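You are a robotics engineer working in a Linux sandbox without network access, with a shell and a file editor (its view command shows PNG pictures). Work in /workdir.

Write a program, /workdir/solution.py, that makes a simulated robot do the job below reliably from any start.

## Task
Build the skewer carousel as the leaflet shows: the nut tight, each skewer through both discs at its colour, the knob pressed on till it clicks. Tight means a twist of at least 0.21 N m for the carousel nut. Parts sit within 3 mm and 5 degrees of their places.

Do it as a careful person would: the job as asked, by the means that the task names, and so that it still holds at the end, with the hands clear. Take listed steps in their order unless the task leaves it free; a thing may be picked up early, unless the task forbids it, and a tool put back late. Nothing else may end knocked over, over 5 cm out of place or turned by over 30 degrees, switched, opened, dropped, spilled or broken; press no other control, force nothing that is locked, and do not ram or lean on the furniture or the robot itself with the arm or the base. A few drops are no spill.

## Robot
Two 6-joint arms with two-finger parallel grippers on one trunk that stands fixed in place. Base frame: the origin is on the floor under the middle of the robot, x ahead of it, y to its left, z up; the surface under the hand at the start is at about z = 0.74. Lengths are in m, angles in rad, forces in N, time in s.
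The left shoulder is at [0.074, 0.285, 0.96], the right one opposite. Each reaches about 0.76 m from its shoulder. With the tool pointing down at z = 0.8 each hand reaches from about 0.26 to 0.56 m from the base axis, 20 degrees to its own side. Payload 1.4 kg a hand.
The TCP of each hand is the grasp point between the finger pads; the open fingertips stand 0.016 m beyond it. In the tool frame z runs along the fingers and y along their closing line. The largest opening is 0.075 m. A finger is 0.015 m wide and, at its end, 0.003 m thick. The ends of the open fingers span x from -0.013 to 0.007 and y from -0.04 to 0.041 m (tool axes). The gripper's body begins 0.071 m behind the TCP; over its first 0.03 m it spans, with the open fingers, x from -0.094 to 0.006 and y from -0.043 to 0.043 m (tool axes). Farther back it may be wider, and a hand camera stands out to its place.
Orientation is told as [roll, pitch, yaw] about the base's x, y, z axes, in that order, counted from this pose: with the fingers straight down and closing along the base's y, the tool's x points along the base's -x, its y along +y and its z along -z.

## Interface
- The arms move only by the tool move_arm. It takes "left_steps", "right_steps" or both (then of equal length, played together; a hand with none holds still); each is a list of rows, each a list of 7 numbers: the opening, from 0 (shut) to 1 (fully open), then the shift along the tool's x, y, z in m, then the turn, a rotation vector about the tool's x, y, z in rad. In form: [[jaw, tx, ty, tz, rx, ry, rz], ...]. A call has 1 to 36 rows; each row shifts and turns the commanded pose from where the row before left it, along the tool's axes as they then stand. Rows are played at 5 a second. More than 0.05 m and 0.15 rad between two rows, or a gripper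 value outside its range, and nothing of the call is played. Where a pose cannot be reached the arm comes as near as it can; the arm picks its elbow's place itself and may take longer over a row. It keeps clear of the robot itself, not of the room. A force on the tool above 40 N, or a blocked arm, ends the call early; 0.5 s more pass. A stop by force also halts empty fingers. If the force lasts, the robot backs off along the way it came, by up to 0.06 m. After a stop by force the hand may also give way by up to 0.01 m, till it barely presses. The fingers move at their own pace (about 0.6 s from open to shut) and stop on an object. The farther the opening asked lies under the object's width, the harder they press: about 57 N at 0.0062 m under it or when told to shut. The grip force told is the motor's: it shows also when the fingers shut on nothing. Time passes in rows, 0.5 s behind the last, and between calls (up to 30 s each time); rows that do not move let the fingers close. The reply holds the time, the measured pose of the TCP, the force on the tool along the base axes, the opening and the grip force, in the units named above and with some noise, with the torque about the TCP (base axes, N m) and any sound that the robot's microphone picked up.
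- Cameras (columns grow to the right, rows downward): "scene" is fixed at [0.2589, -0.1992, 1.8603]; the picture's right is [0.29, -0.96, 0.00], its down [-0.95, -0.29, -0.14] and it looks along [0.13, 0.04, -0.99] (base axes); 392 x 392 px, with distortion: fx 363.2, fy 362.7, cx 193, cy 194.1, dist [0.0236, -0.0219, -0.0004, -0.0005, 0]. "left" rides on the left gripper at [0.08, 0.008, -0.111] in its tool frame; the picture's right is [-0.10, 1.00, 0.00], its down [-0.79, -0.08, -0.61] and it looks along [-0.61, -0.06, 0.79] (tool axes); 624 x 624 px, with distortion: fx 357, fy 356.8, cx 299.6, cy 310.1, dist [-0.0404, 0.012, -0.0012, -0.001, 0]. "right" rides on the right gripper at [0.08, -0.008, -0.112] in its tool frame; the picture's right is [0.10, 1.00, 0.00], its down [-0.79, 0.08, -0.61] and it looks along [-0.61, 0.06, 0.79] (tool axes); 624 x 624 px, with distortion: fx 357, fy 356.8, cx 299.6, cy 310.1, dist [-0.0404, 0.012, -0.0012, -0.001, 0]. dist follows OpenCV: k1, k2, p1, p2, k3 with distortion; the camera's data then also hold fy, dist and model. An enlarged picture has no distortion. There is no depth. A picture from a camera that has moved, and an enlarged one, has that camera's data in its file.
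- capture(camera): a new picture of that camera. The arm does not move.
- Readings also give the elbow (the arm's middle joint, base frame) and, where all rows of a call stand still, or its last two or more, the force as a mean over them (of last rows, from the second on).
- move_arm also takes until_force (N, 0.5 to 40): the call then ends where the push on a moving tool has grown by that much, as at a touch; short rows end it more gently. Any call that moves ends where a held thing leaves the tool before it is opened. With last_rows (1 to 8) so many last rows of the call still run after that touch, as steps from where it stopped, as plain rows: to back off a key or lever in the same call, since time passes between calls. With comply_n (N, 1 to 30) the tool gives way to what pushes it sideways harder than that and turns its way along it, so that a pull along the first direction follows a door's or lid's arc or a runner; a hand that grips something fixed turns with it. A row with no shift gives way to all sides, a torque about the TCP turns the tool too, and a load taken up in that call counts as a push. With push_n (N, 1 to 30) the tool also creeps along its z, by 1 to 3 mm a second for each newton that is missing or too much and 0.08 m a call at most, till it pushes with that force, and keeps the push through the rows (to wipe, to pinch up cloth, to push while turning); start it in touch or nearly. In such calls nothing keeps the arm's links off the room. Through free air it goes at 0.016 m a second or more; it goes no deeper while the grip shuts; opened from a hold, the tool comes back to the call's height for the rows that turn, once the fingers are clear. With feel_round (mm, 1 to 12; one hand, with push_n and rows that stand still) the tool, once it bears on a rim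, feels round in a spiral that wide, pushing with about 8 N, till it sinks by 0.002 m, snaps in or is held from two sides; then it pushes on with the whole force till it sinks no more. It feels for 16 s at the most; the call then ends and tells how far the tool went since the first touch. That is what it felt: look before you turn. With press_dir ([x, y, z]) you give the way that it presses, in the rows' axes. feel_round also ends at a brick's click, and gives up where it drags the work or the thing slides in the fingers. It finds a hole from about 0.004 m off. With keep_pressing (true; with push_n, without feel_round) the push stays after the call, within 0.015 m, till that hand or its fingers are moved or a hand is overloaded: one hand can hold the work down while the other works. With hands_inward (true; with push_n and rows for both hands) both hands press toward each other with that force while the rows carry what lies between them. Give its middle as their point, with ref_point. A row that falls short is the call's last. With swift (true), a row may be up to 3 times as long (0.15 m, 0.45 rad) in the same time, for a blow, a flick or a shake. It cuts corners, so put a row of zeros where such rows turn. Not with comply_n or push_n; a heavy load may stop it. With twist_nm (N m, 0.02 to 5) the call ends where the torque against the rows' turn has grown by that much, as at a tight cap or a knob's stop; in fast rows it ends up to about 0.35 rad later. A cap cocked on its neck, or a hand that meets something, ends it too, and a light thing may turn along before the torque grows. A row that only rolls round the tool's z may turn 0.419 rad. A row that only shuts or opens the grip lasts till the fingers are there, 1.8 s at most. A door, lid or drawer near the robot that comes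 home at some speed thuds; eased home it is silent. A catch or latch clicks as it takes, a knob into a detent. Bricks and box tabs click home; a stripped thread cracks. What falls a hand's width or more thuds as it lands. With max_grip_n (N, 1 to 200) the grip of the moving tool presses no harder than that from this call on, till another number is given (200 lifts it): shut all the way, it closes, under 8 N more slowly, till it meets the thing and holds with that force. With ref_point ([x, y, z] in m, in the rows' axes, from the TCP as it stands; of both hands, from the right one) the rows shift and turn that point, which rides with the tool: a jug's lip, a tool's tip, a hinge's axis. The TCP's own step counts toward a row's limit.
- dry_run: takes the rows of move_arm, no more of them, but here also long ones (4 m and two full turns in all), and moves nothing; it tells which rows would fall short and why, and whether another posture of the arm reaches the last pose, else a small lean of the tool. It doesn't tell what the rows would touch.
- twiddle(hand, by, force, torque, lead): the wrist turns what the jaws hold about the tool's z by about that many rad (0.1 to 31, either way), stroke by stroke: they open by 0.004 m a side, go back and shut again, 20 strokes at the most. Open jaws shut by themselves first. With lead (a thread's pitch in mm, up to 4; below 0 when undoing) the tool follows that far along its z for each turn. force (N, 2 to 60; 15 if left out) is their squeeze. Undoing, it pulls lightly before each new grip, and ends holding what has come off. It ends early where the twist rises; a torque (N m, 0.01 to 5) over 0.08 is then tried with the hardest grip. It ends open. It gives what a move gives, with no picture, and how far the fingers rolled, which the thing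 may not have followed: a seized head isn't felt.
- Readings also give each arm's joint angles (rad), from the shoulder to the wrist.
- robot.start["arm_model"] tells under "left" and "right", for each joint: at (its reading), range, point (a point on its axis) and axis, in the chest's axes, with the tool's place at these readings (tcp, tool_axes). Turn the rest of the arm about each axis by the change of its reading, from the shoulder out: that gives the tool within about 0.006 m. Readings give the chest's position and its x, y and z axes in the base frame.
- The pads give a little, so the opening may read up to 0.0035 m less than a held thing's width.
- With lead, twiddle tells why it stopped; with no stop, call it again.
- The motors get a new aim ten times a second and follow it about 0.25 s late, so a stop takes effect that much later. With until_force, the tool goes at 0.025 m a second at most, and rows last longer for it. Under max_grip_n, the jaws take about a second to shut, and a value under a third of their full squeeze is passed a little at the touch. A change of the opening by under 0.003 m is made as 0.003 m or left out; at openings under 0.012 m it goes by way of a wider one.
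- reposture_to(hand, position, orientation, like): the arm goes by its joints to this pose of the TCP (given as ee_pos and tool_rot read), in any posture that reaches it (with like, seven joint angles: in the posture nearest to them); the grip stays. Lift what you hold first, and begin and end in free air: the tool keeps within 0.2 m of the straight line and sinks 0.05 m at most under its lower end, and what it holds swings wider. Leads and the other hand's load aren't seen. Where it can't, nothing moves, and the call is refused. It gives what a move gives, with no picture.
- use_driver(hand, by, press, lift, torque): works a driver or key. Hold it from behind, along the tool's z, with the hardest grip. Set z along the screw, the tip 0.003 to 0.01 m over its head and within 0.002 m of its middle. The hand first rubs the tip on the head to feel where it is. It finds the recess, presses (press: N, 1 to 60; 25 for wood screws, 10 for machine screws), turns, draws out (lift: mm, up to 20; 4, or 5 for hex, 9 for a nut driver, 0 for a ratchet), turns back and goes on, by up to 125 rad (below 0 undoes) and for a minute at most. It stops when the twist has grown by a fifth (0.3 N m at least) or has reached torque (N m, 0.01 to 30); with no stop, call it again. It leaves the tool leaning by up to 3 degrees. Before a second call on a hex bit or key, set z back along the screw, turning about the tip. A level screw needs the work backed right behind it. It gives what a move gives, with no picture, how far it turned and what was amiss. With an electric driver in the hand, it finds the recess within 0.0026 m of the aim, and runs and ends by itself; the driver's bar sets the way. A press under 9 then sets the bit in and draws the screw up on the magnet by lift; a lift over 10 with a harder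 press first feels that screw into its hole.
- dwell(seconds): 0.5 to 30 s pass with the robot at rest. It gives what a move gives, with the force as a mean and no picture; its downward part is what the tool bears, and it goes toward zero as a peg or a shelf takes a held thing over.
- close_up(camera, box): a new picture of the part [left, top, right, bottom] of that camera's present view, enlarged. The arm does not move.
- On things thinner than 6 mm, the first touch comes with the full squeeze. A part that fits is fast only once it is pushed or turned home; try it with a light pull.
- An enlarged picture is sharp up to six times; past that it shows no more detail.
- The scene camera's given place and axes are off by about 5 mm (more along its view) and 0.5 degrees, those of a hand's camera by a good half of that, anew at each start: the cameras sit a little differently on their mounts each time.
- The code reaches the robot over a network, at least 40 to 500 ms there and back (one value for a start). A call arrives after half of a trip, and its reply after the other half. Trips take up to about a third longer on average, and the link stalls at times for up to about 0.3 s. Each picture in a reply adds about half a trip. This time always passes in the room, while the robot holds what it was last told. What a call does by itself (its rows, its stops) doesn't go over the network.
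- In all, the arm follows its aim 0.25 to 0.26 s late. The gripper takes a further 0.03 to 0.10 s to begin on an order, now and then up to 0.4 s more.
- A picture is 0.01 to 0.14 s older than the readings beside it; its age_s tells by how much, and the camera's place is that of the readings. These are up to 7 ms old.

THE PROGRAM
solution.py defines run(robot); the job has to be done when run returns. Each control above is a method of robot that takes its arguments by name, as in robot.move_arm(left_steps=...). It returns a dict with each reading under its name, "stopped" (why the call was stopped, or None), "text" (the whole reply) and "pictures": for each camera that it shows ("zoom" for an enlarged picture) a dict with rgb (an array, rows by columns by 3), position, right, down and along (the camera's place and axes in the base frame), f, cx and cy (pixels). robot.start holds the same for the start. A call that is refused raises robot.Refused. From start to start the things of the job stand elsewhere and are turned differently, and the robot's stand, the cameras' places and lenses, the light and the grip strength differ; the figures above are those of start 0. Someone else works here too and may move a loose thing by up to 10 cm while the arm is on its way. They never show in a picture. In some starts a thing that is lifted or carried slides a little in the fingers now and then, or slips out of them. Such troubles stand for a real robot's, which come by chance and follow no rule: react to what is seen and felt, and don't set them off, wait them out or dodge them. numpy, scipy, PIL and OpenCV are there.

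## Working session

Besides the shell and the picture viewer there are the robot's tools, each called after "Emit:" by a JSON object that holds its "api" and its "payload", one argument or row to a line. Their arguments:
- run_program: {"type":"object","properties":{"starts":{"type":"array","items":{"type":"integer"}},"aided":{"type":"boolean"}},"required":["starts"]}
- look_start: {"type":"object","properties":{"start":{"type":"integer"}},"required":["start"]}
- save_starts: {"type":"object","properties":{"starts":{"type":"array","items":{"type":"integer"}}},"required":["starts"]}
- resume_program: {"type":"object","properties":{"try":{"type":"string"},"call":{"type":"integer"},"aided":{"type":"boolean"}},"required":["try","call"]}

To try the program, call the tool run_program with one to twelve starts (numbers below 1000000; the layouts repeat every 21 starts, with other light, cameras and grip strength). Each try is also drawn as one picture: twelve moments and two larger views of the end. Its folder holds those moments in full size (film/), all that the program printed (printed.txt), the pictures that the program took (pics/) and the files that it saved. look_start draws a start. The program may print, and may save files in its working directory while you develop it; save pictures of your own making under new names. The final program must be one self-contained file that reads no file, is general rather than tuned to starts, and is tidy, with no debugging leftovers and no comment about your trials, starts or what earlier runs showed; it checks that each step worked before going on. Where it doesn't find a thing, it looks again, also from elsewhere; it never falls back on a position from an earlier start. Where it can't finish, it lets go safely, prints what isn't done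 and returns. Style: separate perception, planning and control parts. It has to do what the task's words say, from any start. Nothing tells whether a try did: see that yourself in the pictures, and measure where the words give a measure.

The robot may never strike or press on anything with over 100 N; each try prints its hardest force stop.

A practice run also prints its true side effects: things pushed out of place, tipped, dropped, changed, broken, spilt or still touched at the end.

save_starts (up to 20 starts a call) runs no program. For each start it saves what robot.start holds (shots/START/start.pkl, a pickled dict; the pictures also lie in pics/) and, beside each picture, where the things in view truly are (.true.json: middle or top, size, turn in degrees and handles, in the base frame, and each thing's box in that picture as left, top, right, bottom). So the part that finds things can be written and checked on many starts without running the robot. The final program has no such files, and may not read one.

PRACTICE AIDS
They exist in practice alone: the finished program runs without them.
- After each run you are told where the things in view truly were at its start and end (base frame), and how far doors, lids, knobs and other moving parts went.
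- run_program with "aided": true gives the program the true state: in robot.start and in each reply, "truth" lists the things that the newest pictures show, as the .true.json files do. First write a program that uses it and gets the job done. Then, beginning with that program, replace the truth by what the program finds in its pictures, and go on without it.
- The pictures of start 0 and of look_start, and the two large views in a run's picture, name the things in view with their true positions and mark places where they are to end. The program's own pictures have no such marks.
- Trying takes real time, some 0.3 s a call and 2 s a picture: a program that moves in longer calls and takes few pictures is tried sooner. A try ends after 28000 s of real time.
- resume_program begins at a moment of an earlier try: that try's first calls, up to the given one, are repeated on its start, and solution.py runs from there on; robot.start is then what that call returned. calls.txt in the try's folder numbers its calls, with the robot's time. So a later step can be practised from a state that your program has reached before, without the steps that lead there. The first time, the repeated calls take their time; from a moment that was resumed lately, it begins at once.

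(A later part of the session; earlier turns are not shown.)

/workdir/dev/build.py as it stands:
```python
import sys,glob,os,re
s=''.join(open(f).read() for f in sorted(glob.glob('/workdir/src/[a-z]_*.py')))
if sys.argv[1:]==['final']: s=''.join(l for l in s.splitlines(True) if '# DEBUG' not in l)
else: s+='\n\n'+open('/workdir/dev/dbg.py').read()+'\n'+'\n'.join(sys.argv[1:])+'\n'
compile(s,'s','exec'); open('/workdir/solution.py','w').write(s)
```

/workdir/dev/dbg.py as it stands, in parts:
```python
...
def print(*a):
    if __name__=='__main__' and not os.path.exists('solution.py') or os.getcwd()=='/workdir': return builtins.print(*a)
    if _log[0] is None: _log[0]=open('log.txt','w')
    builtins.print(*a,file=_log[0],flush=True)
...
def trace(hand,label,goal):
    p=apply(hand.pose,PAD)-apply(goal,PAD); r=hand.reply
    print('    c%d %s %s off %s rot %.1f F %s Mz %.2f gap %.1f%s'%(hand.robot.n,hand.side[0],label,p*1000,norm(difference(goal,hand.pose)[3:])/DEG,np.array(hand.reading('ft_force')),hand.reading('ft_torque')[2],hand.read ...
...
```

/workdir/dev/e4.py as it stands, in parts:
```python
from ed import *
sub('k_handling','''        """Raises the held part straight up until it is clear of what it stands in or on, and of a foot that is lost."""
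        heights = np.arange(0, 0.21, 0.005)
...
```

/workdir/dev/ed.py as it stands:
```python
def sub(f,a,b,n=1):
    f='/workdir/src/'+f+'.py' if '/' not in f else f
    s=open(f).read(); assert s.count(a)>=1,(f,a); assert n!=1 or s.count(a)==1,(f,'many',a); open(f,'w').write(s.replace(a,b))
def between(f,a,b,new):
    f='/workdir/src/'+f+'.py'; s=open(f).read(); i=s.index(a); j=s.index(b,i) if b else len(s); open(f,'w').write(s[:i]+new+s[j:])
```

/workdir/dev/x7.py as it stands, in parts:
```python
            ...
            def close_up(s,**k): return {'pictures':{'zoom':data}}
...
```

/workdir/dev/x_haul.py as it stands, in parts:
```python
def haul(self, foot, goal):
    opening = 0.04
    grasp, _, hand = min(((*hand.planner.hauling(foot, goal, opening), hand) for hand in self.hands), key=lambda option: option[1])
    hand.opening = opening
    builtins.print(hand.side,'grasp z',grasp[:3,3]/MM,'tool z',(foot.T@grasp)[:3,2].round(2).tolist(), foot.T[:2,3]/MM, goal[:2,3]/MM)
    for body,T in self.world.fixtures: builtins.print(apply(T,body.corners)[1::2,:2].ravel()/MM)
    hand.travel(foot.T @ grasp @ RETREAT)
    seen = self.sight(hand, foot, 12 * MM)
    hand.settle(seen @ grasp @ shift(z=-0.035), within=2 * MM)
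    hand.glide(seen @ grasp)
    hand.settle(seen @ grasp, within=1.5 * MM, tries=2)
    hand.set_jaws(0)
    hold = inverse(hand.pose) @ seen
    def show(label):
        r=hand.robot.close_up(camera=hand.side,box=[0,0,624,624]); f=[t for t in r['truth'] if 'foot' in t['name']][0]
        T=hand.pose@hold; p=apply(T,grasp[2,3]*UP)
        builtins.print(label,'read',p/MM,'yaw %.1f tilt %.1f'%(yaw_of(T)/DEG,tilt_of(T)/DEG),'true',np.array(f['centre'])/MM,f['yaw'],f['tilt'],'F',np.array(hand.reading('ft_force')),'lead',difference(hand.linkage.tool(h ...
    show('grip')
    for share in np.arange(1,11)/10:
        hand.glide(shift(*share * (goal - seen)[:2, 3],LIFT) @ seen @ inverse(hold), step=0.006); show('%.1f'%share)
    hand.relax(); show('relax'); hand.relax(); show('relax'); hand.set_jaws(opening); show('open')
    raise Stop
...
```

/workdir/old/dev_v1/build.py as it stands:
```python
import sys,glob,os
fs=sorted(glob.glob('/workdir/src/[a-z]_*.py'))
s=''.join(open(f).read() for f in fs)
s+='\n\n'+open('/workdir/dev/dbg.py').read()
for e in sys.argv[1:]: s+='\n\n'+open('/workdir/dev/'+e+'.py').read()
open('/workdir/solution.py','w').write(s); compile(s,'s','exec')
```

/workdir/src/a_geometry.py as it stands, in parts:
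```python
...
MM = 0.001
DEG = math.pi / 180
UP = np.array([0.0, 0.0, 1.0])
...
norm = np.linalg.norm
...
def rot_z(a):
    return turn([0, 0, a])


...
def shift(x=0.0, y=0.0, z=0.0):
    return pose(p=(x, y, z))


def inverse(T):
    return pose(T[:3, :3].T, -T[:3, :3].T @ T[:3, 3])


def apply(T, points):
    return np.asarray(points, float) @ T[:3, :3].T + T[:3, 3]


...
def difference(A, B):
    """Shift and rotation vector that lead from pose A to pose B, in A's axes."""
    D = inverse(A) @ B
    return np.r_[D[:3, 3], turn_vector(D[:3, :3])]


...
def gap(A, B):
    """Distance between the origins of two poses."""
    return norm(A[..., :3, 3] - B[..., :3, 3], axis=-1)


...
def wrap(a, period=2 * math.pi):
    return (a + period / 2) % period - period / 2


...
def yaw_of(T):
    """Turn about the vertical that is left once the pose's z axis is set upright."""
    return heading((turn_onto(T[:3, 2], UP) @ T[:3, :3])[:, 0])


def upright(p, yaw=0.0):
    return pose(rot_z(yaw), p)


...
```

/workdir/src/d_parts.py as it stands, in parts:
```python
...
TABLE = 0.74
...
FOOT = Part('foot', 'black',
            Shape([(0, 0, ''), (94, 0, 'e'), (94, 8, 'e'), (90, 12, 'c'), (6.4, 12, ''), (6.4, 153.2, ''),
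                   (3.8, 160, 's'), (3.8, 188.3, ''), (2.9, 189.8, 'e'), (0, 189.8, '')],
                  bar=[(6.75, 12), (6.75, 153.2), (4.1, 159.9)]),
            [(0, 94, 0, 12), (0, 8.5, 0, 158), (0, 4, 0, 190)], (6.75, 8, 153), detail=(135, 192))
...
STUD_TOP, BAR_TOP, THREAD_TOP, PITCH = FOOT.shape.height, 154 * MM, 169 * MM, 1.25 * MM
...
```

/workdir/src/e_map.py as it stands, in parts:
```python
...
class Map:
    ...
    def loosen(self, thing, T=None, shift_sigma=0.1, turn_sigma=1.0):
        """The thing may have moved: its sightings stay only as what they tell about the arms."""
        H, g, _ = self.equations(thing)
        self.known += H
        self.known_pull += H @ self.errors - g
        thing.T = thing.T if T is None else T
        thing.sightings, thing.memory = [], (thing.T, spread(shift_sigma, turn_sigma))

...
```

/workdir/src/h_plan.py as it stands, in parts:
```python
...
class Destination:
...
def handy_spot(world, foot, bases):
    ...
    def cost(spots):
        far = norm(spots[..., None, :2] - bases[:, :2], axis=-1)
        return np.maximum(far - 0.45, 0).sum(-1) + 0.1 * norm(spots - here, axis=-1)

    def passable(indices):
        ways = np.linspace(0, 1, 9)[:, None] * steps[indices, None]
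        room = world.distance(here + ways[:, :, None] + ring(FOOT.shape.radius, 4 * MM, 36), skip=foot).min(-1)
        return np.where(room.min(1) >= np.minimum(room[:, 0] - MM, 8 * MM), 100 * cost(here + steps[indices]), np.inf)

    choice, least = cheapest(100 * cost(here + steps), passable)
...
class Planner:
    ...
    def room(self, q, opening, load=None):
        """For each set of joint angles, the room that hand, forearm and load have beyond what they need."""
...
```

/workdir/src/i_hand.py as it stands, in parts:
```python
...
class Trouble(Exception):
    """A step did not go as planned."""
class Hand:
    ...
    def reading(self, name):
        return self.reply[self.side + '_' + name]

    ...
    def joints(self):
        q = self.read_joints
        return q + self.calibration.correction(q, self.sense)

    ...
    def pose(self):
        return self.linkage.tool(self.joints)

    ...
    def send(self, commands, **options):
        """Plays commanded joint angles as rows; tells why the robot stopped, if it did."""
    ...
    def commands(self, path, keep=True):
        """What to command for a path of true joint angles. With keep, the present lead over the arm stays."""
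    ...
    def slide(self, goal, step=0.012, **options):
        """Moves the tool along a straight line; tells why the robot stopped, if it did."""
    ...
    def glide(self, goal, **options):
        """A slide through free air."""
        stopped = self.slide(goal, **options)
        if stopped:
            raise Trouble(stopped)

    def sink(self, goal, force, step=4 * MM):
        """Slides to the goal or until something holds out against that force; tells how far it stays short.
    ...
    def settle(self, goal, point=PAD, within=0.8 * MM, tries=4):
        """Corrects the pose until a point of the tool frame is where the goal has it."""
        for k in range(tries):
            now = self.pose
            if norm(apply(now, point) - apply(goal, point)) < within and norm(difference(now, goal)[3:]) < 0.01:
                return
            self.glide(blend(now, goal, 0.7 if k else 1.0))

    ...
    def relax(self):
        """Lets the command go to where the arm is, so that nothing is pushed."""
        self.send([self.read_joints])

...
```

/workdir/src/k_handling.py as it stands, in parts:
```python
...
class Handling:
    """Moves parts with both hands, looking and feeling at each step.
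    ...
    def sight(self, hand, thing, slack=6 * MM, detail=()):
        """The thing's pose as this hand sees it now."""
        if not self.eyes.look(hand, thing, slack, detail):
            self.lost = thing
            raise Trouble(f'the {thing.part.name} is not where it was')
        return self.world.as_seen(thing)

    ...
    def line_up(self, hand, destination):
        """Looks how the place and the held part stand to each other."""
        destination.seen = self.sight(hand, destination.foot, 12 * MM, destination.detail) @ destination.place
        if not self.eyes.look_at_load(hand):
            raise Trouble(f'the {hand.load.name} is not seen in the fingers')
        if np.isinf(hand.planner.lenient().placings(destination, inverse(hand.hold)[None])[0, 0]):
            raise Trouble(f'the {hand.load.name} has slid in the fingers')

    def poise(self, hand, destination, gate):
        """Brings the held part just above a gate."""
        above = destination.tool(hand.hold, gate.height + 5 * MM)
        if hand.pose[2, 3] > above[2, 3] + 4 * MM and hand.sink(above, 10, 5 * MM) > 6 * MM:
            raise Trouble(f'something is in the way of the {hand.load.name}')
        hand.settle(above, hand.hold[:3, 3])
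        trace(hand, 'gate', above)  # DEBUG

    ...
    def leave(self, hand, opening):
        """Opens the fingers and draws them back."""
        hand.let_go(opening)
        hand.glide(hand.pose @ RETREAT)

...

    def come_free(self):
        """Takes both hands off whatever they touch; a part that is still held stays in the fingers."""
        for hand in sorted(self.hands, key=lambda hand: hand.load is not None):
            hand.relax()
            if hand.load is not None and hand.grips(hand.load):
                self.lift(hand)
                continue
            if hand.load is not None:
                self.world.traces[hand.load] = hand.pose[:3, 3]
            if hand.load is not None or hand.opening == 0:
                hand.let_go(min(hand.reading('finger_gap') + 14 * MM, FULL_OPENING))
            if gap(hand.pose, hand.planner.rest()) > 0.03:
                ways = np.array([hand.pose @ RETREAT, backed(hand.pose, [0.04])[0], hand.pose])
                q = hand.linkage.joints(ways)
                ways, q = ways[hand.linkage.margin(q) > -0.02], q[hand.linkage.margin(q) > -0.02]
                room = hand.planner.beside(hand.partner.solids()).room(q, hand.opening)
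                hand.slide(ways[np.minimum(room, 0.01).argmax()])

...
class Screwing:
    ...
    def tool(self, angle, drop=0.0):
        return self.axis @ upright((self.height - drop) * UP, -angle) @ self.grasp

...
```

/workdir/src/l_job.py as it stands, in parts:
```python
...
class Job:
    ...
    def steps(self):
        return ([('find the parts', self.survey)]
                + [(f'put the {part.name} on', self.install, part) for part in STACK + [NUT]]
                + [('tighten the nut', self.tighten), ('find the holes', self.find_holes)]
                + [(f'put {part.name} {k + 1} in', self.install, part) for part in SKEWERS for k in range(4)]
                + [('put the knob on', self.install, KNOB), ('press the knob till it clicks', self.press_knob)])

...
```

Emit:
{"api": "resume_program", "payload": {
  "try": "043_start23",
  "call": 124,
  "aided": true
}}

```text
start 23: the program ran to its end; ended at 423 s after 36 calls; force stops 0; side effects: none; picture: runs/046_start23/film.png
truly, at the start (base frame, m): carousel foot middle [0.505, 0.136, 0.835], turned 6.0 degrees; drip pan middle [0.399, -0.089, 0.758], turned -90.0 degrees; short spacer middle [0.379, 0.47, 0.756], turned 173.0 degrees; silver skewer disc middle [0.525, 0.34, 0.758], turned -91.0 degrees; long spacer middle [0.6, 0.441, 0.778], turned -131.0 degrees; black skewer disc middle [0.359, 0.342, 0.758], turned -91.0 degrees; brass collar middle [0.348, 0.536, 0.752], turned 47.0 degrees; red skewer middle [0.337, -0.237, 0.809], turned -90.0 degrees; green skewer middle [0.409, -0.236, 0.809], turned -90.0 degrees; red skewer middle [0.373, -0.236, 0.809], turned -90.0 degrees; green skewer middle [0.517, -0.236, 0.809], turned -90.0 degrees; red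 skewer middle [0.445, -0.236, 0.809], turned -90.0 degrees; green skewer middle [0.553, -0.236, 0.809], turned -90.0 degrees; red skewer middle [0.481, -0.236, 0.809], turned -90.0 degrees; green skewer middle [0.589, -0.235, 0.809], turned -90.0 degrees; carousel nut middle [0.591, -0.054, 0.755], turned 143.0 degrees
truly, at the end (base frame, m): carousel foot middle [0.363, 0.114, 0.835], turned 6.0 degrees; drip pan middle [0.399, -0.089, 0.758], turned -90.0 degrees; short spacer middle [0.379, 0.47, 0.756], turned 173.0 degrees; silver skewer disc middle [0.525, 0.34, 0.758], turned -91.0 degrees; long spacer middle [0.6, 0.441, 0.778], turned -131.0 degrees; black skewer disc middle [0.359, 0.342, 0.758], turned -91.0 degrees; brass collar middle [0.348, 0.536, 0.752], turned 47.0 degrees; red skewer middle [0.337, -0.237, 0.809], turned -90.0 degrees; green skewer middle [0.409, -0.236, 0.809], turned -90.0 degrees; red skewer middle [0.373, -0.236, 0.809], turned -90.0 degrees; green skewer middle [0.517, -0.236, 0.809], turned -90.0 degrees; red skewer middle [0.445, -0.236, 0.809], turned -90.0 degrees; green skewer middle [0.553, -0.236, 0.809], turned -90.0 degrees; red skewer middle [0.481, -0.236, 0.809], turned -90.0 degrees; green skewer middle [0.589, -0.235, 0.809], turned -90.0 degrees; carousel nut middle [0.591, -0.054, 0.755], turned 143.0 degrees
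right grasp z [-0.  -1.9 93.4] tool z [-0.1, 0.86, -0.5] [500.9 136.6] [350.9 116.6]
[ 292.3    5.3  628.2    9.3  295.8 -290.7  631.7 -286.8]
[274.  250.2 280.5 536.9 631.4 242.1 637.9 528.9]
[ 237.5 -486.2  860.  -486.2  237.5 -638.8  860.  -638.7]
[ 296.3 -259.6  296.3 -215.6  614.3 -259.5  614.3 -215.5]
grip read [499.8 138.  833.7] yaw 6.7 tilt 0.0 true [505. 136. 835.] 6.0 0 F [ 0.2 -0.1  2.7] lead [0.2 0.8 2.8]
0.1 read [496.1 136.8 834.9] yaw 4.0 tilt 0.7 true [504. 132. 835.] 4.0 0 F [14.4  4.4  0.8] lead [ 1.3 12.6  3.3]
0.2 read [486.8 136.5 840.1] yaw 4.8 tilt 4.1 true [497. 132. 841.] 5.0 4 F [15.   6.6 -1.3] lead [ 5.5 30.9  4. ]
0.3 read [476.1 136.8 843.7] yaw 6.2 tilt 7.3 true [489. 132. 846.] 6.0 8 F [13.9  2.9  0.9] lead [10.4 54.6  2.7]
0.4 read [439.  128.3 833.4] yaw 7.0 tilt 0.3 true [451. 124. 836.] 6.0 0 F [16.7  4.2  0.7] lead [12.3 51.5  3.6]
0.5 read [421.6 126.2 832.9] yaw 7.2 tilt 0.7 true [434. 122. 835.] 7.0 0 F [16.5  4.3  3.3] lead [12.9 47.2  3.8]
0.6 read [412.5 123.9 833.4] yaw 6.2 tilt 0.6 true [426. 119. 835.] 5.0 0 F [18.7  0.8  3.1] lead [13.6 48.8  4.2]
0.7 read [395.2 122.3 832.6] yaw 6.4 tilt 0.5 true [408. 118. 835.] 6.0 0 F [16.3  0.6  8.4] lead [13.4 48.1  3.7]
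0.8 read [388.8 121.7 836.7] yaw 6.0 tilt 1.9 true [403. 116. 839.] 5.0 3 F [20.2  0.6  5. ] lead [15.3 56.9  3.1]
0.9 read [366.5 119.5 834. ] yaw 6.9 tilt 0.8 true [381. 116. 838.] 7.0 2 F [17.5  3.5  4. ] lead [16.5 57.2  1.9]
1.0 read [349.2 118.  832.8] yaw 7.1 tilt 0.4 true [363. 114. 835.] 7.0 0 F [18.8  4.3  3.3] lead [18.6 54.6 -0.1]
relax read [356.  117.1 834.3] yaw 5.9 tilt 0.6 true [363. 114. 835.] 6.0 0 F [4.  0.9 1.5] lead [0.5 6.9 2.1]
relax read [356.3 117.  834.8] yaw 5.7 tilt 0.5 true [363. 114. 835.] 6.0 0 F [ 6.   3.7 -1.1] lead [0.1 0.9 0.6]
open read [356.7 116.3 834.3] yaw 5.7 tilt 0.5 true [363. 114. 835.] 6.0 0 F [-0.5 -0.3  0.2] lead [-1.   1.8  1.3]
steps done 1 fails 0 calls 160 real 33 cpu 1 MB 133
```

```bash
cd /workdir; sed -i 's/^LIFT=0/LIFT=0.012/' dev/x_haul.py; sed -i 's/    for share in np.arange(1,11)\/10:/    for share in np.r_[0,0,np.arange(1,11)\/10]:/' dev/x_haul.py; python3 dev/build.py "RESUME=('043_start23',1)" MAX_FAILS=1 "exec(open('/workdir/dev/x_haul.py').read())"
```

```text
(no output)
```

Emit:
{"api": "resume_program", "payload": {
  "try": "043_start23",
  "call": 124,
  "aided": true
}}

```text
start 23: the program ran to its end; ended at 421 s after 38 calls; force stops 0; side effects: none; picture: runs/047_start23/film.png
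truly, at the start (base frame, m): carousel foot middle [0.505, 0.136, 0.835], turned 6.0 degrees; drip pan middle [0.399, -0.089, 0.758], turned -90.0 degrees; short spacer middle [0.379, 0.47, 0.756], turned 173.0 degrees; silver skewer disc middle [0.525, 0.34, 0.758], turned -91.0 degrees; long spacer middle [0.6, 0.441, 0.778], turned -131.0 degrees; black skewer disc middle [0.359, 0.342, 0.758], turned -91.0 degrees; brass collar middle [0.348, 0.536, 0.752], turned 47.0 degrees; red skewer middle [0.337, -0.237, 0.809], turned -90.0 degrees; green skewer middle [0.409, -0.236, 0.809], turned -90.0 degrees; red skewer middle [0.373, -0.236, 0.809], turned -90.0 degrees; green skewer middle [0.517, -0.236, 0.809], turned -90.0 degrees; red skewer middle [0.445, -0.236, 0.809], turned -90.0 degrees; green skewer middle [0.553, -0.236, 0.809], turned -90.0 degrees; red skewer middle [0.481, -0.236, 0.809], turned -90.0 degrees; green skewer middle [0.589, -0.235, 0.809], turned -90.0 degrees; carousel nut middle [0.591, -0.054, 0.755], turned 143.0 degrees
truly, at the end (base frame, m): carousel foot middle [0.349, 0.109, 0.835], turned 8.0 degrees; drip pan middle [0.399, -0.089, 0.758], turned -90.0 degrees; short spacer middle [0.379, 0.47, 0.756], turned 173.0 degrees; silver skewer disc middle [0.525, 0.34, 0.758], turned -91.0 degrees; long spacer middle [0.6, 0.441, 0.778], turned -131.0 degrees; black skewer disc middle [0.359, 0.342, 0.758], turned -91.0 degrees; brass collar middle [0.348, 0.536, 0.752], turned 47.0 degrees; red skewer middle [0.337, -0.237, 0.809], turned -90.0 degrees; green skewer middle [0.409, -0.236, 0.809], turned -90.0 degrees; red skewer middle [0.373, -0.236, 0.809], turned -90.0 degrees; green skewer middle [0.517, -0.236,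 0.809], turned -90.0 degrees; red skewer middle [0.445, -0.236, 0.809], turned -90.0 degrees; green skewer middle [0.553, -0.236, 0.809], turned -90.0 degrees; red skewer middle [0.481, -0.236, 0.809], turned -90.0 degrees; green skewer middle [0.589, -0.235, 0.809], turned -90.0 degrees; carousel nut middle [0.591, -0.054, 0.755], turned 143.0 degrees
right grasp z [-0.  -1.9 93.4] tool z [-0.1, 0.86, -0.5] [500.9 136.6] [350.9 116.6]
[ 292.3    5.3  628.2    9.3  295.8 -290.7  631.7 -286.8]
[274.  250.2 280.5 536.9 631.4 242.1 637.9 528.9]
[ 237.5 -486.2  860.  -486.2  237.5 -638.8  860.  -638.7]
[ 296.3 -259.6  296.3 -215.6  614.3 -259.5  614.3 -215.5]
grip read [499.8 138.1 833.8] yaw 6.7 tilt 0.0 true [505. 136. 835.] 6.0 0 F [1.7 0.7 0.4] lead [-0.7  0.8  1.5]
0.0 read [500.1 138.3 836.5] yaw 6.4 tilt 0.4 true [505. 136. 835.] 6.0 0 F [ 0.5  1.7 -8.3] lead [-8.3  1.  -3.4]
0.0 read [500.9 133.6 837.8] yaw 6.1 tilt 2.6 true [504. 133. 835.] 6.0 0 F [ -9.2  -2.9 -13.9] lead [-17.6   1.9  -4.5]
0.1 read [491.4 129.5 838.9] yaw 4.9 tilt 2.2 true [498. 125. 835.] 4.0 0 F [ 11.9   7.7 -12. ] lead [-27.6   9.4  -2.1]
0.2 read [474.7 126.4 839.7] yaw 5.0 tilt 2.0 true [482. 121. 835.] 4.0 0 F [ 11.3   4.1 -16.2] lead [-37.   15.3   0.8]
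0.3 read [456.2 126.8 839.4] yaw 6.1 tilt 1.8 true [463. 121. 835.] 6.0 0 F [ 12.    4.3 -15.2] lead [-44.8  17.2   0.8]
0.4 read [438.8 127.  841.2] yaw 7.0 tilt 1.1 true [445. 121. 835.] 7.0 0 F [ 12.    5.5 -16.1] lead [-49.6  17.    0. ]
0.5 read [421.5 126.2 842.8] yaw 7.1 tilt 0.7 true [427. 121. 837.] 7.0 1 F [ 10.3   5.8 -19. ] lead [-51.5  14.6  -0.9]
0.6 read [407.2 124.2 844. ] yaw 6.8 tilt 1.4 true [412. 119. 838.] 7.0 2 F [  7.8   4.  -19.8] lead [-52.3  12.3  -1.2]
0.7 read [390.9 121.3 844.2] yaw 6.9 tilt 1.5 true [395. 116. 839.] 7.0 2 F [  5.3   1.4 -18.1] lead [-53.7   7.8  -0.7]
0.8 read [378.4 120.4 844.3] yaw 6.9 tilt 1.2 true [383. 115. 838.] 7.0 2 F [  8.7   5.5 -21.7] lead [-55.1   5.9  -0.9]
0.9 read [362.2 117.5 844.1] yaw 6.8 tilt 1.5 true [366. 112. 839.] 7.0 2 F [  5.2   4.2 -22.4] lead [-56.7   2.6  -1. ]
1.0 read [347.7 115.  843.4] yaw 6.9 tilt 1.4 true [352. 110. 838.] 7.0 2 F [  4.4   1.  -19.5] lead [-59.6  -0.1  -1.5]
relax read [345.9 110.2 835.7] yaw 7.5 tilt 2.6 true [349. 109. 835.] 8.0 0 F [-1.4 -2.  -3.5] lead [-8.6 -2.8 -0.4]
relax read [345.3 109.8 834.8] yaw 7.8 tilt 2.6 true [349. 109. 835.] 8.0 0 F [ 2.5  4.  -1.9] lead [-1.  -0.6 -0.1]
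open read [344.8 110.1 834.4] yaw 7.9 tilt 2.6 true [349. 109. 835.] 8.0 0 F [-0.5 -0.1 -0.2] lead [-1.2 -1.1 -0.7]
steps done 1 fails 0 calls 162 real 35 cpu 1 MB 133
```

```bash
cd /workdir/dev; python3 - <<'EOF'
from ed import *
between('k_handling','''        hold = inverse(hand.pose) @ seen
        try:
            if hand.reading('finger_gap') < 6''','''    def come_free''','''        start = hand.pose
        try:
            if hand.reading('finger_gap') < 6 * MM:
                raise Trouble('the fingers missed the shaft')
            for way in np.linspace(0, (goal - seen)[:2, 3], 2 + int(gap(goal, seen) / 0.012))[1:]:
                hand.glide(shift(*way) @ start, step=0.006)
                trace(hand, 'haul', shift(*way) @ start)  # DEBUG
                if norm(hand.reading('ft_force')) > 28 or gap(hand.pose, shift(*way) @ start) > 0.035:
                    break
            hand.relax()
            hand.relax()
        finally:
            moved = hand.pose @ inverse(start)
            spot = apply(moved @ seen, grasp[2, 3] * UP)
            self.world.loosen(foot, upright([*spot[:2], TABLE], yaw_of(moved @ seen)), 5 * MM, 3 * DEG)
        self.leave(hand, opening)
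        self.sight(hand, foot, 12 * MM, FOOT.detail)

''')
sub('h_plan','''        return np.where(room.min(1) >= np.minimum(room[:, 0] - MM, 8 * MM), 100 * cost(here + steps[indices]), np.inf)
''','''        costs = 100 * cost(here + steps[indices]) + 50 * np.maximum(0.02 - room[:, 1:], 0).mean(1)
        return np.where(room.min(1) >= np.minimum(room[:, 0] - MM, 8 * MM), costs, np.inf)
''')
EOF
cd ..; grep -n "def gap" -A3 src/a_geometry.py; grep -n "def shift" -A3 src/a_geometry.py; python3 dev/build.py "RESUME=('043_start23',1)" MAX_FAILS=1 "exec(open('/workdir/dev/x_wrig.py').read())"
```

```text
94:def gap(A, B):
95-    """Distance between the origins of two poses."""
96-    return norm(A[..., :3, 3] - B[..., :3, 3], axis=-1)
97-
60:def shift(x=0.0, y=0.0, z=0.0):
61-    return pose(p=(x, y, z))
62-
63-
```

Emit:
{"api": "resume_program", "payload": {
  "try": "043_start23",
  "call": 124,
  "aided": true
}}

```text
start 23: the program ran to its end; ended at 789 s after 290 calls; force stops 1, the hardest at 52 N; side effects: carousel pan is still touched; picture: runs/048_start23/film.png
truly, at the start (base frame, m): carousel foot middle [0.505, 0.136, 0.835], turned 6.0 degrees; drip pan middle [0.399, -0.089, 0.758], turned -90.0 degrees; short spacer middle [0.379, 0.47, 0.756], turned 173.0 degrees; silver skewer disc middle [0.525, 0.34, 0.758], turned -91.0 degrees; long spacer middle [0.6, 0.441, 0.778], turned -131.0 degrees; black skewer disc middle [0.359, 0.342, 0.758], turned -91.0 degrees; brass collar middle [0.348, 0.536, 0.752], turned 47.0 degrees; red skewer middle [0.337, -0.237, 0.809], turned -90.0 degrees; green skewer middle [0.409, -0.236, 0.809], turned -90.0 degrees; red skewer middle [0.373, -0.236, 0.809], turned -90.0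 degrees; green skewer middle [0.517, -0.236, 0.809], turned -90.0 degrees; red skewer middle [0.445, -0.236, 0.809], turned -90.0 degrees; green skewer middle [0.553, -0.236, 0.809], turned -90.0 degrees; red skewer middle [0.481, -0.236, 0.809], turned -90.0 degrees; green skewer middle [0.589, -0.235, 0.809], turned -90.0 degrees; carousel nut middle [0.591, -0.054, 0.755], turned 143.0 degrees
truly, at the end (base frame, m): carousel foot middle [0.33, 0.134, 0.835], turned -1.0 degrees; drip pan middle [0.331, 0.133, 0.901], turned -91.0 degrees; short spacer middle [0.379, 0.47, 0.756], turned 173.0 degrees; silver skewer disc middle [0.525, 0.34, 0.758], turned -91.0 degrees; long spacer middle [0.6, 0.441, 0.778], turned -131.0 degrees; black skewer disc middle [0.359, 0.342, 0.758], turned -91.0 degrees; brass collar middle [0.348, 0.536, 0.752], turned 47.0 degrees; red skewer middle [0.337, -0.237, 0.809], turned -90.0 degrees; green skewer middle [0.409, -0.236, 0.809], turned -90.0 degrees; red skewer middle [0.373, -0.236, 0.809], turned -90.0 degrees; green skewer middle [0.517, -0.236, 0.809], turned -90.0 degrees; red skewer middle [0.445, -0.236, 0.809], turned -90.0 degrees; green skewer middle [0.553, -0.236, 0.809], turned -90.0 degrees; red skewer middle [0.481, -0.236, 0.809], turned -90.0 degrees; green skewer middle [0.589, -0.235, 0.809], turned -90.0 degrees; carousel nut middle [0.591, -0.054, 0.755], turned 143.0 degrees
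(0, 0, 0) (9, 4, 4, 8) | 121 | calls 2 Mz -0.02 z 121 yaw 0.0 tilt 0
(0, 0, 0) (14, 4, 4, 8) | 121 | calls 5 Mz 0.02 z 121 yaw 0.0 tilt 1
(3, 0, 0) (9, 4, 4, 8) | 120 | calls 3 Mz -0.03 z 120 yaw 0.0 tilt 1
(3, 0, 0) (14, 4, 4, 8) | 120 | calls 5 Mz -0.02 z 121 yaw 0.0 tilt 1
(0, 3, 0) (9, 4, 4, 8) | 139 w+ 122 | calls 10 Mz -0.04 z 123 yaw -1.0 tilt 1
(0, 3, 0) (14, 4, 4, 8) | 121 | calls 5 Mz 0.05 z 122 yaw 0.0 tilt 1
(-3, 0, 0) (9, 4, 4, 8) | 121 | calls 7 Mz 0.04 z 122 yaw 0.0 tilt 1
(-3, 0, 0) (14, 4, 4, 8) | 121 | calls 5 Mz 0.10 z 121 yaw 0.0 tilt 1
(0, -3, 0) (9, 4, 4, 8) | 118 | calls 3 Mz 0.02 z 119 yaw 0.0 tilt 0
steps done 1 fails 1 calls 414 real 280 cpu 10 MB 145
```

```bash
cd /workdir; grep -c . runs/048_start23/log.txt; grep "haul\|CASE\|wrig" runs/048_start23/log.txt | cut -c1-170; tail -22 runs/048_start23/log.txt | cut -c1-220
```

```text
164
haul right [500.9 136.6] [350.9 116.6]
    c133 r haul off [9.2 0.8 1.1] rot 1.9 F [13.3  6.   0.5] Mz 0.22 gap 13.9
    c134 r haul off [14.2  1.9  4.9] rot 3.4 F [13.1  5.7 -1.6] Mz -0.32 gap 13.9
    c135 r haul off [16.   3.5  8.6] rot 5.5 F [16.5  6.9 -0.3] Mz -0.31 gap 13.9
    c136 r haul off [ 0.3 -1.7  0.1] rot 0.3 F [16.5  3.8  1.5] Mz 0.16 gap 13.9
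    c137 r haul off [ 7.2 -0.1  3. ] rot 1.5 F [18.5  3.2  3.4] Mz 0.07 gap 13.9
    c138 r haul off [-0.9  0.   0.5] rot 0.5 F [17.8  3.8  4.8] Mz 0.32 gap 13.9
    c139 r haul off [3.9 0.2 0.9] rot 0.9 F [14.9  0.9  3.4] Mz 0.04 gap 13.9
    c140 r haul off [5.2 0.6 2.4] rot 1.4 F [19.8  1.4  5.7] Mz 0.32 gap 13.9
    c141 r haul off [-3.3  1.6 -1.8] rot 0.9 F [17.6  3.7  5.9] Mz 0.25 gap 13.9
    c142 r haul off [-4.6 -0.5 -1.4] rot 0.8 F [13.3  2.2  4.9] Mz -0.26 gap 13.9
    c143 r haul off [3.4 0.  1.2] rot 0.7 F [18.7  2.1  4.6] Mz 0.34 gap 13.9
    c144 r haul off [-4.4 -0.7 -0.8] rot 0.9 F [16.5  1.4  3.6] Mz -0.01 gap 13.9
    c145 r haul off [ 4.3 -0.9  0.9] rot 0.9 F [17.6  2.6  3.7] Mz 0.28 gap 13.9
CASE (0, 0, 0) (9, 4, 4, 8) natural [ -2.   2. 160.] -1.0 now [  0.   0. 158.] 0.0 0
CASE (0, 0, 0) (14, 4, 4, 8) natural [ -2.   1. 159.] 1.0 now [  1.   0. 159.] 0.0 0
CASE (3, 0, 0) (9, 4, 4, 8) natural [  3.  -3. 159.] -2.0 now [  2.   1. 158.] 0.0 0
CASE (3, 0, 0) (14, 4, 4, 8) natural [ -1.   2. 159.] -4.0 now [  3.  -1. 159.] 0.0 1
CASE (0, 3, 0) (9, 4, 4, 8) natural [  0.   1. 159.] -4.0 now [ -1.   3. 160.] 0.0 0
   wrig ok 0.6/0/-14 1.2/6/-29 1.3/5/-21 5.3/-1/4 adopt [ 0.3 -2.9] 0.6140800664946735
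CASE (0, 3, 0) (14, 4, 4, 8) natural [ -2.   1. 160.] -6.0 now [ -1.   3. 159.] 0.0 0
CASE (-3, 0, 0) (9, 4, 4, 8) natural [  2.  -1. 159.] -3.0 now [ -4.   1. 160.] 0.0 0
CASE (-3, 0, 0) (14, 4, 4, 8) natural [  1.  -2. 161.] -3.0 now [ -3.   1. 159.] 0.0 1
CASE (0, -3, 0) (9, 4, 4, 8) natural [ -1.   0. 159.] -3.0 now [  1.  -3. 159.] 0.0 0
CASE (0, -3, 0) (14, 4, 4, 8) natural [ -1.   0. 158.] -3.0 now [  1.  -4. 160.] 0.0 0
   wrig ok 0.3/10/10 1.2/15/15 1.3/14/4 3.6/14/0 5.3/15/3 adopt [ 2.4 -0.3] 2.4914879819638944
   wrig ok 2.6/13/-32 3.9/18/-39 3.7/16/-36 5.1/23/12 adopt [0.9 0.2] 1.1446983716077008
  [26 c385 l] look foot 0.84 tilt 0.3 err [-0.5 -0.5  0.7] yaw 0.9 true tilt 0 change [-0.4  0.   0.8] [ 0.1  0.2 -0. ]
  [27 c386 l] load drip pan 0.62 tilt 1.3 err [-0.1  0.1  0.1] yaw 3.8 true tilt 1 change [-0.  0. -0.] [ 0.  0. -0.]
    c387 l sink off [-2.5  0.8 -0.6] rot 0.6 F [ 2.2 -1.3 -0.5] Mz -0.01 gap 31.0
    c389 l gate off [-0.4  0.1  0.1] rot 0.2 F [-0.6  0.7 -2.8] Mz -0.01 gap 31.0
    c390 l sink off [ 0.8 -1.3  0.1] rot 0.3 F [ 0.4 -0.1 -1.4] Mz -0.02 gap 31.0
    c391 l sink off [-0.4  0.6  0.6] rot 0.4 F [-0.1  0.3  0.1] Mz -0.02 gap 31.0
    c394 l gate off [ 0.5  0.3 -0.3] rot 0.2 F [ 1.  -1.2 -3.5] Mz -0.02 gap 31.0
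    c397 l gate off [ 0.4 -0.3  0.2] rot 0.1 F [-2.5  0.5 -4.4] Mz 0.03 gap 31.0
CASE (0, -3, 0) (14, 4, 4, 8) natural [ -1.   0. 158.] -3.0 now [  1.  -4. 160.] 0.0 0
    c399 l sink off [ 0.4 -0.2 38.7] rot 0.0 F [-1.4  1.  -0.1] Mz 0.00 gap 31.0 STOP
    c400 l sink off [ 0.8 -0.5 38.3] rot 0.3 F [-3.1  1.4  2.1] Mz -0.02 gap 31.0 STOP
   wrig ok 0.3/10/10 1.2/15/15 1.3/14/4 3.6/14/0 5.3/15/3 adopt [ 2.4 -0.3] 2.4914879819638944
    c406 l sink off [ 0.6  0.8 31.1] rot 0.9 F [-8.4  6.1 11. ] Mz 0.05 gap 31.0 STOP
    c407 l sink off [ 0.9  0.3 29.8] rot 1.3 F [-9.6  4.4 10.2] Mz -0.01 gap 31.0 STOP
    c408 l sink off [ 0.8  0.3 28.5] rot 1.8 F [-8.2  5.5 14.9] Mz -0.05 gap 31.0 STOP
    c409 l sink off [ 1.   0.4 28.3] rot 1.7 F [-6.1  0.8 10.9] Mz 0.06 gap 31.0 STOP
   wrig ok 2.6/13/-32 3.9/18/-39 3.7/16/-36 5.1/23/12 adopt [0.9 0.2] 1.1446983716077008
   TEXT call 414 stopped in row 3 (left hand): the force on the tool passed its limit at 52 N (the readings are from after the stop); the commanded pose is now the measured one
    c414 l sink off [ 1.8 -0.7 24.9] rot 1.4 F [-11.5   6.1  14.5] Mz 0.07 gap 30.8 STOP
Trouble at "put the drip pan on": stopped in row 3 (left hand): the force on the tool passed its limit at 52 N (the readings are from after the stop); the commanded pose is now the measured one
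   at call 414 sink < pass_gate < put_in < install < attempt
STOPPED
```

```bash
cd /workdir; cat > solution.py <<'EOF'
def show(robot,l):
    r=robot.close_up(camera='left',box=[0,0,624,624]); print(l,[(t['name'],t['centre'],t['yaw'],t['tilt']) for t in r['truth'] if 'pan' in t['name'] or 'foot' in t['name']],r['left_ft_force'],r['left_ft_torque'],r['left_finger_gap'],r['left_grasp_force'])
def run(robot):
    show(robot,'start')
    for g in (10,5,2):
        r=robot.move_arm(left_steps=[[0,0,0,0,0,0,0]]*4,max_grip_n=g); print(r.get('heard')); show(robot,g)
    r=robot.move_arm(left_steps=[[0.6,0,0,0,0,0,0]]*4,max_grip_n=200); print(r.get('heard')); show(robot,'open')
    r=robot.move_arm(left_steps=[[0.6,0,0,-0.01,0,0,0]]*4); print(r.get('heard')); show(robot,'back')
EOF
```

```text
(no output)
```

Emit:
{"api": "resume_program", "payload": {
  "try": "048_start23",
  "call": 414,
  "aided": true
}}

```text
start 23: the program crashed; ended at 790 s after 1 calls; force stops 1, the hardest at 52 N; side effects: carousel pan is still touched; picture: runs/049_start23/film.png
truly, at the start (base frame, m): carousel foot middle [0.505, 0.136, 0.835], turned 6.0 degrees; drip pan middle [0.399, -0.089, 0.758], turned -90.0 degrees; short spacer middle [0.379, 0.47, 0.756], turned 173.0 degrees; silver skewer disc middle [0.525, 0.34, 0.758], turned -91.0 degrees; long spacer middle [0.6, 0.441, 0.778], turned -131.0 degrees; black skewer disc middle [0.359, 0.342, 0.758], turned -91.0 degrees; brass collar middle [0.348, 0.536, 0.752], turned 47.0 degrees; red skewer middle [0.337, -0.237, 0.809], turned -90.0 degrees; green skewer middle [0.409, -0.236, 0.809], turned -90.0 degrees; red skewer middle [0.373, -0.236, 0.809], turned -90.0 degrees; green skewer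 middle [0.517, -0.236, 0.809], turned -90.0 degrees; red skewer middle [0.445, -0.236, 0.809], turned -90.0 degrees; green skewer middle [0.553, -0.236, 0.809], turned -90.0 degrees; red skewer middle [0.481, -0.236, 0.809], turned -90.0 degrees; green skewer middle [0.589, -0.235, 0.809], turned -90.0 degrees; carousel nut middle [0.591, -0.054, 0.755], turned 143.0 degrees
truly, at the end (base frame, m): carousel foot middle [0.33, 0.134, 0.835], turned -1.0 degrees; drip pan middle [0.332, 0.133, 0.901], turned -91.0 degrees; short spacer middle [0.379, 0.47, 0.756], turned 173.0 degrees; silver skewer disc middle [0.525, 0.34, 0.758], turned -91.0 degrees; long spacer middle [0.6, 0.441, 0.778], turned -131.0 degrees; black skewer disc middle [0.359, 0.342, 0.758], turned -91.0 degrees; brass collar middle [0.348, 0.536, 0.752], turned 47.0 degrees; red skewer middle [0.337, -0.237, 0.809], turned -90.0 degrees; green skewer middle [0.409, -0.236, 0.809], turned -90.0 degrees; red skewer middle [0.373, -0.236, 0.809], turned -90.0 degrees; green skewer middle [0.517, -0.236, 0.809], turned -90.0 degrees; red skewer middle [0.445, -0.236, 0.809], turned -90.0 degrees; green skewer middle [0.553, -0.236, 0.809], turned -90.0 degrees; red skewer middle [0.481, -0.236, 0.809], turned -90.0 degrees; green skewer middle [0.589, -0.235, 0.809], turned -90.0 degrees; carousel nut middle [0.591, -0.054, 0.755], turned 143.0 degrees
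Traceback (most recent call last):
  File "solution.py", line 4, in run
    show(robot,'start')
    ~~~~^^^^^^^^^^^^^^^
  File "solution.py", line 2, in show
    r=robot.close_up(camera='left',box=[0,0,624,624]); print(l,[(t['name'],t['centre'],t['yaw'],t['tilt']) for t in r['truth'] if 'pan' in t['name'] or 'foot' in t['name']],r['left_ft_force'],r['left_ft_torque'],r['left_finger_gap'],r['left_grasp_force'])
                                                                                                                                                                             ~^^^^^^^^^^^^^^^^^
KeyError: 'left_ft_force'
```

```bash
cd /workdir; cat > solution.py <<'EOF'
def show(robot,l,m):
    r=robot.close_up(camera='left',box=[0,0,624,624]); print(l,[(t['centre'],t['yaw'],t['tilt']) for t in r['truth'] if 'pan' in t['name'] or 'foot' in t['name']],m['left_ft_force'],m['left_ft_torque'],m['left_finger_gap'],m['left_grasp_force'],m.get('heard'))
def run(robot):
    show(robot,'start',robot.start)
    for g in (10,5,2):
        r=robot.move_arm(left_steps=[[0,0,0,0,0,0,0]]*4,max_grip_n=g); show(robot,g,r)
    r=robot.move_arm(left_steps=[[0.6,0,0,0,0,0,0]]*4,max_grip_n=200); show(robot,'open',r)
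    r=robot.move_arm(left_steps=[[0.6,0,0,-0.01,0,0,0]]*4); show(robot,'back',r)
EOF
```

```text
(no output)
```

Emit:
{"api": "resume_program", "payload": {
  "try": "048_start23",
  "call": 414,
  "aided": true
}}

```text
start 23: the program ran to its end; ended at 801 s after 11 calls; force stops 1, the hardest at 52 N; side effects: none; picture: runs/050_start23/film.png
truly, at the start (base frame, m): carousel foot middle [0.505, 0.136, 0.835], turned 6.0 degrees; drip pan middle [0.399, -0.089, 0.758], turned -90.0 degrees; short spacer middle [0.379, 0.47, 0.756], turned 173.0 degrees; silver skewer disc middle [0.525, 0.34, 0.758], turned -91.0 degrees; long spacer middle [0.6, 0.441, 0.778], turned -131.0 degrees; black skewer disc middle [0.359, 0.342, 0.758], turned -91.0 degrees; brass collar middle [0.348, 0.536, 0.752], turned 47.0 degrees; red skewer middle [0.337, -0.237, 0.809], turned -90.0 degrees; green skewer middle [0.409, -0.236, 0.809], turned -90.0 degrees; red skewer middle [0.373, -0.236, 0.809], turned -90.0 degrees; green skewer middle [0.517, -0.236, 0.809], turned -90.0 degrees; red skewer middle [0.445, -0.236, 0.809], turned -90.0 degrees; green skewer middle [0.553, -0.236, 0.809], turned -90.0 degrees; red skewer middle [0.481, -0.236, 0.809], turned -90.0 degrees; green skewer middle [0.589, -0.235, 0.809], turned -90.0 degrees; carousel nut middle [0.591, -0.054, 0.755], turned 143.0 degrees
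truly, at the end (base frame, m): carousel foot middle [0.33, 0.134, 0.835], turned -1.0 degrees; drip pan middle [0.331, 0.133, 0.901], turned -91.0 degrees; short spacer middle [0.379, 0.47, 0.756], turned 173.0 degrees; silver skewer disc middle [0.525, 0.34, 0.758], turned -91.0 degrees; long spacer middle [0.6, 0.441, 0.778], turned -131.0 degrees; black skewer disc middle [0.359, 0.342, 0.758], turned -91.0 degrees; brass collar middle [0.348, 0.536, 0.752], turned 47.0 degrees; red skewer middle [0.337, -0.237, 0.809], turned -90.0 degrees; green skewer middle [0.409, -0.236, 0.809], turned -90.0 degrees; red skewer middle [0.373, -0.236, 0.809], turned -90.0 degrees; green skewer middle [0.517, -0.236, 0.809], turned -90.0 degrees; red skewer middle [0.445, -0.236, 0.809], turned -90.0 degrees; green skewer middle [0.553, -0.236, 0.809], turned -90.0 degrees; red skewer middle [0.481, -0.236, 0.809], turned -90.0 degrees; green skewer middle [0.589, -0.235, 0.809], turned -90.0 degrees; carousel nut middle [0.591, -0.054, 0.755], turned 143.0 degrees
start [([0.33, 0.134, 0.835], -1.0, 0), ([0.332, 0.133, 0.901], -91.0, 13)] [-10.9, 5.3, 14.6] [0.06, -0.35, 0.08] 0.0308 60.0 None
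10 [([0.33, 0.134, 0.835], -1.0, 0), ([0.331, 0.133, 0.901], -91.0, 13)] [-9.6, 5.8, 14.1] [0.06, -0.15, -0.02] 0.0312 14.6 None
5 [([0.33, 0.134, 0.835], -1.0, 0), ([0.332, 0.133, 0.901], -91.0, 13)] [-6.8, 4.4, 13.0] [0.04, -0.08, -0.01] 0.0315 7.2 None
2 [([0.33, 0.134, 0.835], -1.0, 0), ([0.332, 0.133, 0.901], -91.0, 12)] [-6.1, 2.8, 10.7] [0.06, -0.05, 0.0] 0.0315 6.0 None
open [([0.33, 0.134, 0.835], -1.0, 0), ([0.331, 0.133, 0.901], -91.0, 11)] [-1.5, -0.8, 3.2] [0.05, 0.03, 0.02] 0.0453 0.0 None
back [([0.33, 0.134, 0.835], -1.0, 0), ([0.331, 0.133, 0.901], -91.0, 10)] [-1.1, -1.1, -2.1] [-0.01, -0.09, 0.02] 0.0453 0.1 None
```

```bash
cd /workdir; cat > dev/x_wrig.py <<'EOF'
def truth_off(hand,name='pan'):
    r=hand.robot.close_up(camera=hand.side,box=[0,0,624,624]); L={t['name']:t for t in r.get('truth',[])}
    f=[t for n,t in L.items() if 'foot' in n][0]; p=[t for n,t in L.items() if name in n][0]
    return (np.array(p['centre'])-f['centre'])*1000+[0,0,95-hand.load.shape.height*500],wrap(p['yaw']-f['yaw'],90),p['tilt']
def wrig(self,hand,d,amp,push,n=12):
    height=d.height(hand.pose@hand.hold); s=np.sign(hand.reading('ft_torque')[2]) or 1
    poses=[d.tool(hand.hold,height-min(push,push/2*k)*MM,s*amp*DEG*math.sin(k*math.pi/5)) for k in range(1,n+1)]
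    log=[]
    for c in hand.commands(hand.linkage.joints(np.array(poses))):
        hand.send([c]); D=difference(d.seen,hand.pose@hand.hold); log.append('%.1f/%.0f/%.0f/%.0f'%((height-D[2])/MM,D[5]/DEG,hand.reading('ft_force')[2],100*hand.reading('ft_torque')[2]))
        if height-D[2]>0.6*push*MM: break
    else: print('   wrig FAIL',' '.join(log)); return False
    print('   wrig ok',' '.join(log))
    d.seen=d.seen@upright([0,0,0],D[5]); return True
def centre(self,hand,d):
    out=[]
    for axis in np.eye(3)[:2]:
        hand.settle(d.tool(hand.hold,BAR_TOP+13*MM),hand.hold[:3,3],within=1.2*MM); shorts=[]
        for way in (axis,-axis):
            shorts.append(hand.sink(d.seen@pose(p=8*MM*way+(BAR_TOP+13*MM)*UP)@inverse(hand.hold),3,2*MM)); hand.relax()
        d.seen=d.seen@pose(p=axis*(shorts[1]-shorts[0])/2); out+=[(shorts[1]-shorts[0])/2/MM,16-sum(shorts)/MM]
    return np.array(out)
_pg=Handling.pass_gate
def pass_gate(self,hand,d,gate):
    if not gate.yaw: return _pg(self,hand,d,gate)
    for e,opt in CASES:
        self.poise(hand,d,gate); off,yaw,tilt=truth_off(hand)
        d.seen=shift(*(np.array(e[:2])-off[:2])*MM,(d.height(hand.pose@hand.hold)-off[2]*MM))@d.seen@pose(rot_z((e[2]-yaw)*DEG))
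        n0=hand.robot.n; c=centre(self,hand,d); self.poise(hand,d,gate); o1=truth_off(hand); n1=hand.robot.n; res=[]
        for k in range(3):
            short=hand.sink(d.tool(hand.hold,0.12),opt[0],2*MM if k==0 else 4*MM); res.append('%.0f'%(120+short/MM))
            if short<5*MM: break
            res.append('w+' if wrig(self,hand,d,*opt[1:]) else 'w-')
        o=truth_off(hand); builtins.print(e,'nat',off[:2],yaw,'felt',c,'->',o1[0][:2],o1[1],o1[2],'n',n1-n0,'|',' '.join(res),'| Mz %.2f'%hand.reading('ft_torque')[2],'z %.0f yaw %.1f tilt %s'%(o[0][2],o[1],o[2]))
        hand.relax(); hand.slide(shift(z=0.2-d.height(hand.pose@hand.hold))@hand.pose,6*MM)
        self.world.loosen(d.foot,None,3*MM,3*DEG); self.line_up(hand,d); _pg(self,hand,d,d.gates[0])
    raise Stop
Handling.pass_gate=pass_gate
ERR=[(0,0,0),(3,0,0),(0,3,0),(-3,0,0),(0,-4,0),(3,-4,0),(0,0,4),(0,0,-4),(2,-2,4),(-2,-2,-4),(0,0,7),(0,0,-7)]
CASES=[(e,o) for e in ERR for o in [(8,5,5)]]
EOF
python3 dev/build.py "RESUME=('043_start23',1)" MAX_FAILS=1 "exec(open('/workdir/dev/x_wrig.py').read())"
```

```text
(no output)
```

Emit:
{"api": "resume_program", "payload": {
  "try": "043_start23",
  "call": 124,
  "aided": true
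}}

```text
start 23: the program ran to its end; ended at 1294 s after 670 calls; force stops 0; side effects: carousel pan is still touched; picture: runs/051_start23/film.png
truly, at the start (base frame, m): carousel foot middle [0.505, 0.136, 0.835], turned 6.0 degrees; drip pan middle [0.399, -0.089, 0.758], turned -90.0 degrees; short spacer middle [0.379, 0.47, 0.756], turned 173.0 degrees; silver skewer disc middle [0.525, 0.34, 0.758], turned -91.0 degrees; long spacer middle [0.6, 0.441, 0.778], turned -131.0 degrees; black skewer disc middle [0.359, 0.342, 0.758], turned -91.0 degrees; brass collar middle [0.348, 0.536, 0.752], turned 47.0 degrees; red skewer middle [0.337, -0.237, 0.809], turned -90.0 degrees; green skewer middle [0.409, -0.236, 0.809], turned -90.0 degrees; red skewer middle [0.373, -0.236, 0.809], turned -90.0 degrees; green skewer middle [0.517, -0.236, 0.809], turned -90.0 degrees; red skewer middle [0.445, -0.236, 0.809], turned -90.0 degrees; green skewer middle [0.553, -0.236, 0.809], turned -90.0 degrees; red skewer middle [0.481, -0.236, 0.809], turned -90.0 degrees; green skewer middle [0.589, -0.235, 0.809], turned -90.0 degrees; carousel nut middle [0.591, -0.054, 0.755], turned 143.0 degrees
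truly, at the end (base frame, m): carousel foot middle [0.327, 0.139, 0.835], turned 0.0 degrees; drip pan middle [0.327, 0.138, 0.926], turned -94.0 degrees; short spacer middle [0.379, 0.47, 0.756], turned 173.0 degrees; silver skewer disc middle [0.525, 0.34, 0.758], turned -91.0 degrees; long spacer middle [0.6, 0.441, 0.778], turned -131.0 degrees; black skewer disc middle [0.359, 0.342, 0.758], turned -91.0 degrees; brass collar middle [0.348, 0.536, 0.752], turned 47.0 degrees; red skewer middle [0.337, -0.237, 0.809], turned -90.0 degrees; green skewer middle [0.409, -0.236, 0.809], turned -90.0 degrees; red skewer middle [0.373, -0.236, 0.809], turned -90.0 degrees; green skewer middle [0.517, -0.236, 0.809], turned -90.0 degrees; red skewer middle [0.445, -0.236, 0.809], turned -90.0 degrees; green skewer middle [0.553, -0.236, 0.809], turned -90.0 degrees; red skewer middle [0.481, -0.236, 0.809], turned -90.0 degrees; green skewer middle [0.589, -0.235, 0.809], turned -90.0 degrees; carousel nut middle [0.591, -0.054, 0.755], turned 143.0 degrees
(0, 0, 0) nat [-1.  3.] -5.0 felt [1.7 7.6 0.8 6.9] -> [-1.  2.] -1.0 0 n 28 | 118 | Mz 0.01 z 119 yaw -1.0 tilt 1
(3, 0, 0) nat [ 1. -1.] -7.0 felt [0.7 3.4 0.2 6. ] -> [2. 1.] 0.0 0 n 29 | 120 | Mz -0.01 z 119 yaw 0.0 tilt 1
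(0, 3, 0) nat [-1.  1.] -8.0 felt [-0.3  4.8 -2.6  6.8] -> [1. 0.] 0.0 1 n 29 | 119 | Mz 0.00 z 119 yaw 0.0 tilt 0
(-3, 0, 0) nat [-1.  2.] -7.0 felt [4.7 5.2 2.3 6.5] -> [0. 2.] 0.0 0 n 26 | 131 w+ 122 | Mz -0.08 z 123 yaw 1.0 tilt 1
(0, -4, 0) nat [ 1. -1.] -6.0 felt [0.9 5.6 4.1 5. ] -> [1. 1.] 0.0 0 n 28 | 120 | Mz -0.01 z 120 yaw 0.0 tilt 0
(3, -4, 0) nat [1. 1.] -5.0 felt [-4.7  4.1  4.7  6.5] -> [-3. -1.] 0.0 1 n 22 | 120 | Mz 0.04 z 121 yaw 0.0 tilt 1
(0, 0, 4) nat [-2. -1.] -5.0 felt [-0.7  3.8 -0.8  6.9] -> [ 1. -1.] 3.0 0 n 29 | 153 w+ 119 | Mz 0.02 z 120 yaw 1.0 tilt 0
(0, 0, -4) nat [0. 0.] -4.0 felt [1.7 6.2 0.6 7.7] -> [1. 0.] -4.0 0 n 30 | 154 w+ 118 | Mz 0.01 z 118 yaw 1.0 tilt 0
(2, -2, 4) nat [1. 1.] -3.0 felt [ 0.6 -3.   3.4  6.2] -> [1. 1.] 3.0 0 n 30 | 154 w+ 135 w+ 121 | Mz 0.04 z 121 yaw -1.0 tilt 0
(-2, -2, -4) nat [0. 2.] -4.0 felt [2.7 7.2 3.9 5.5] -> [-1.  1.] -4.0 0 n 29 | 154 w+ 120 | Mz -0.01 z 120 yaw -1.0 tilt 0
(0, 0, 7) nat [-1.  1.] -6.0 felt [-0.4  3.5 -0.1  5.9] -> [0. 0.] 7.0 0 n 27 | 155 w+ 134 w+ 130 w+ | Mz 0.02 z 127 yaw 1.0 tilt 0
(0, 0, -7) nat [-1.  0.] -6.0 felt [ 0.4  6.5 -1.   7.2] -> [1. 0.] -7.0 0 n 25 | 154 w+ 119 | Mz -0.05 z 119 yaw 0.0 tilt 1
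steps done 1 fails 0 calls 794 real 618 cpu 15 MB 145
```

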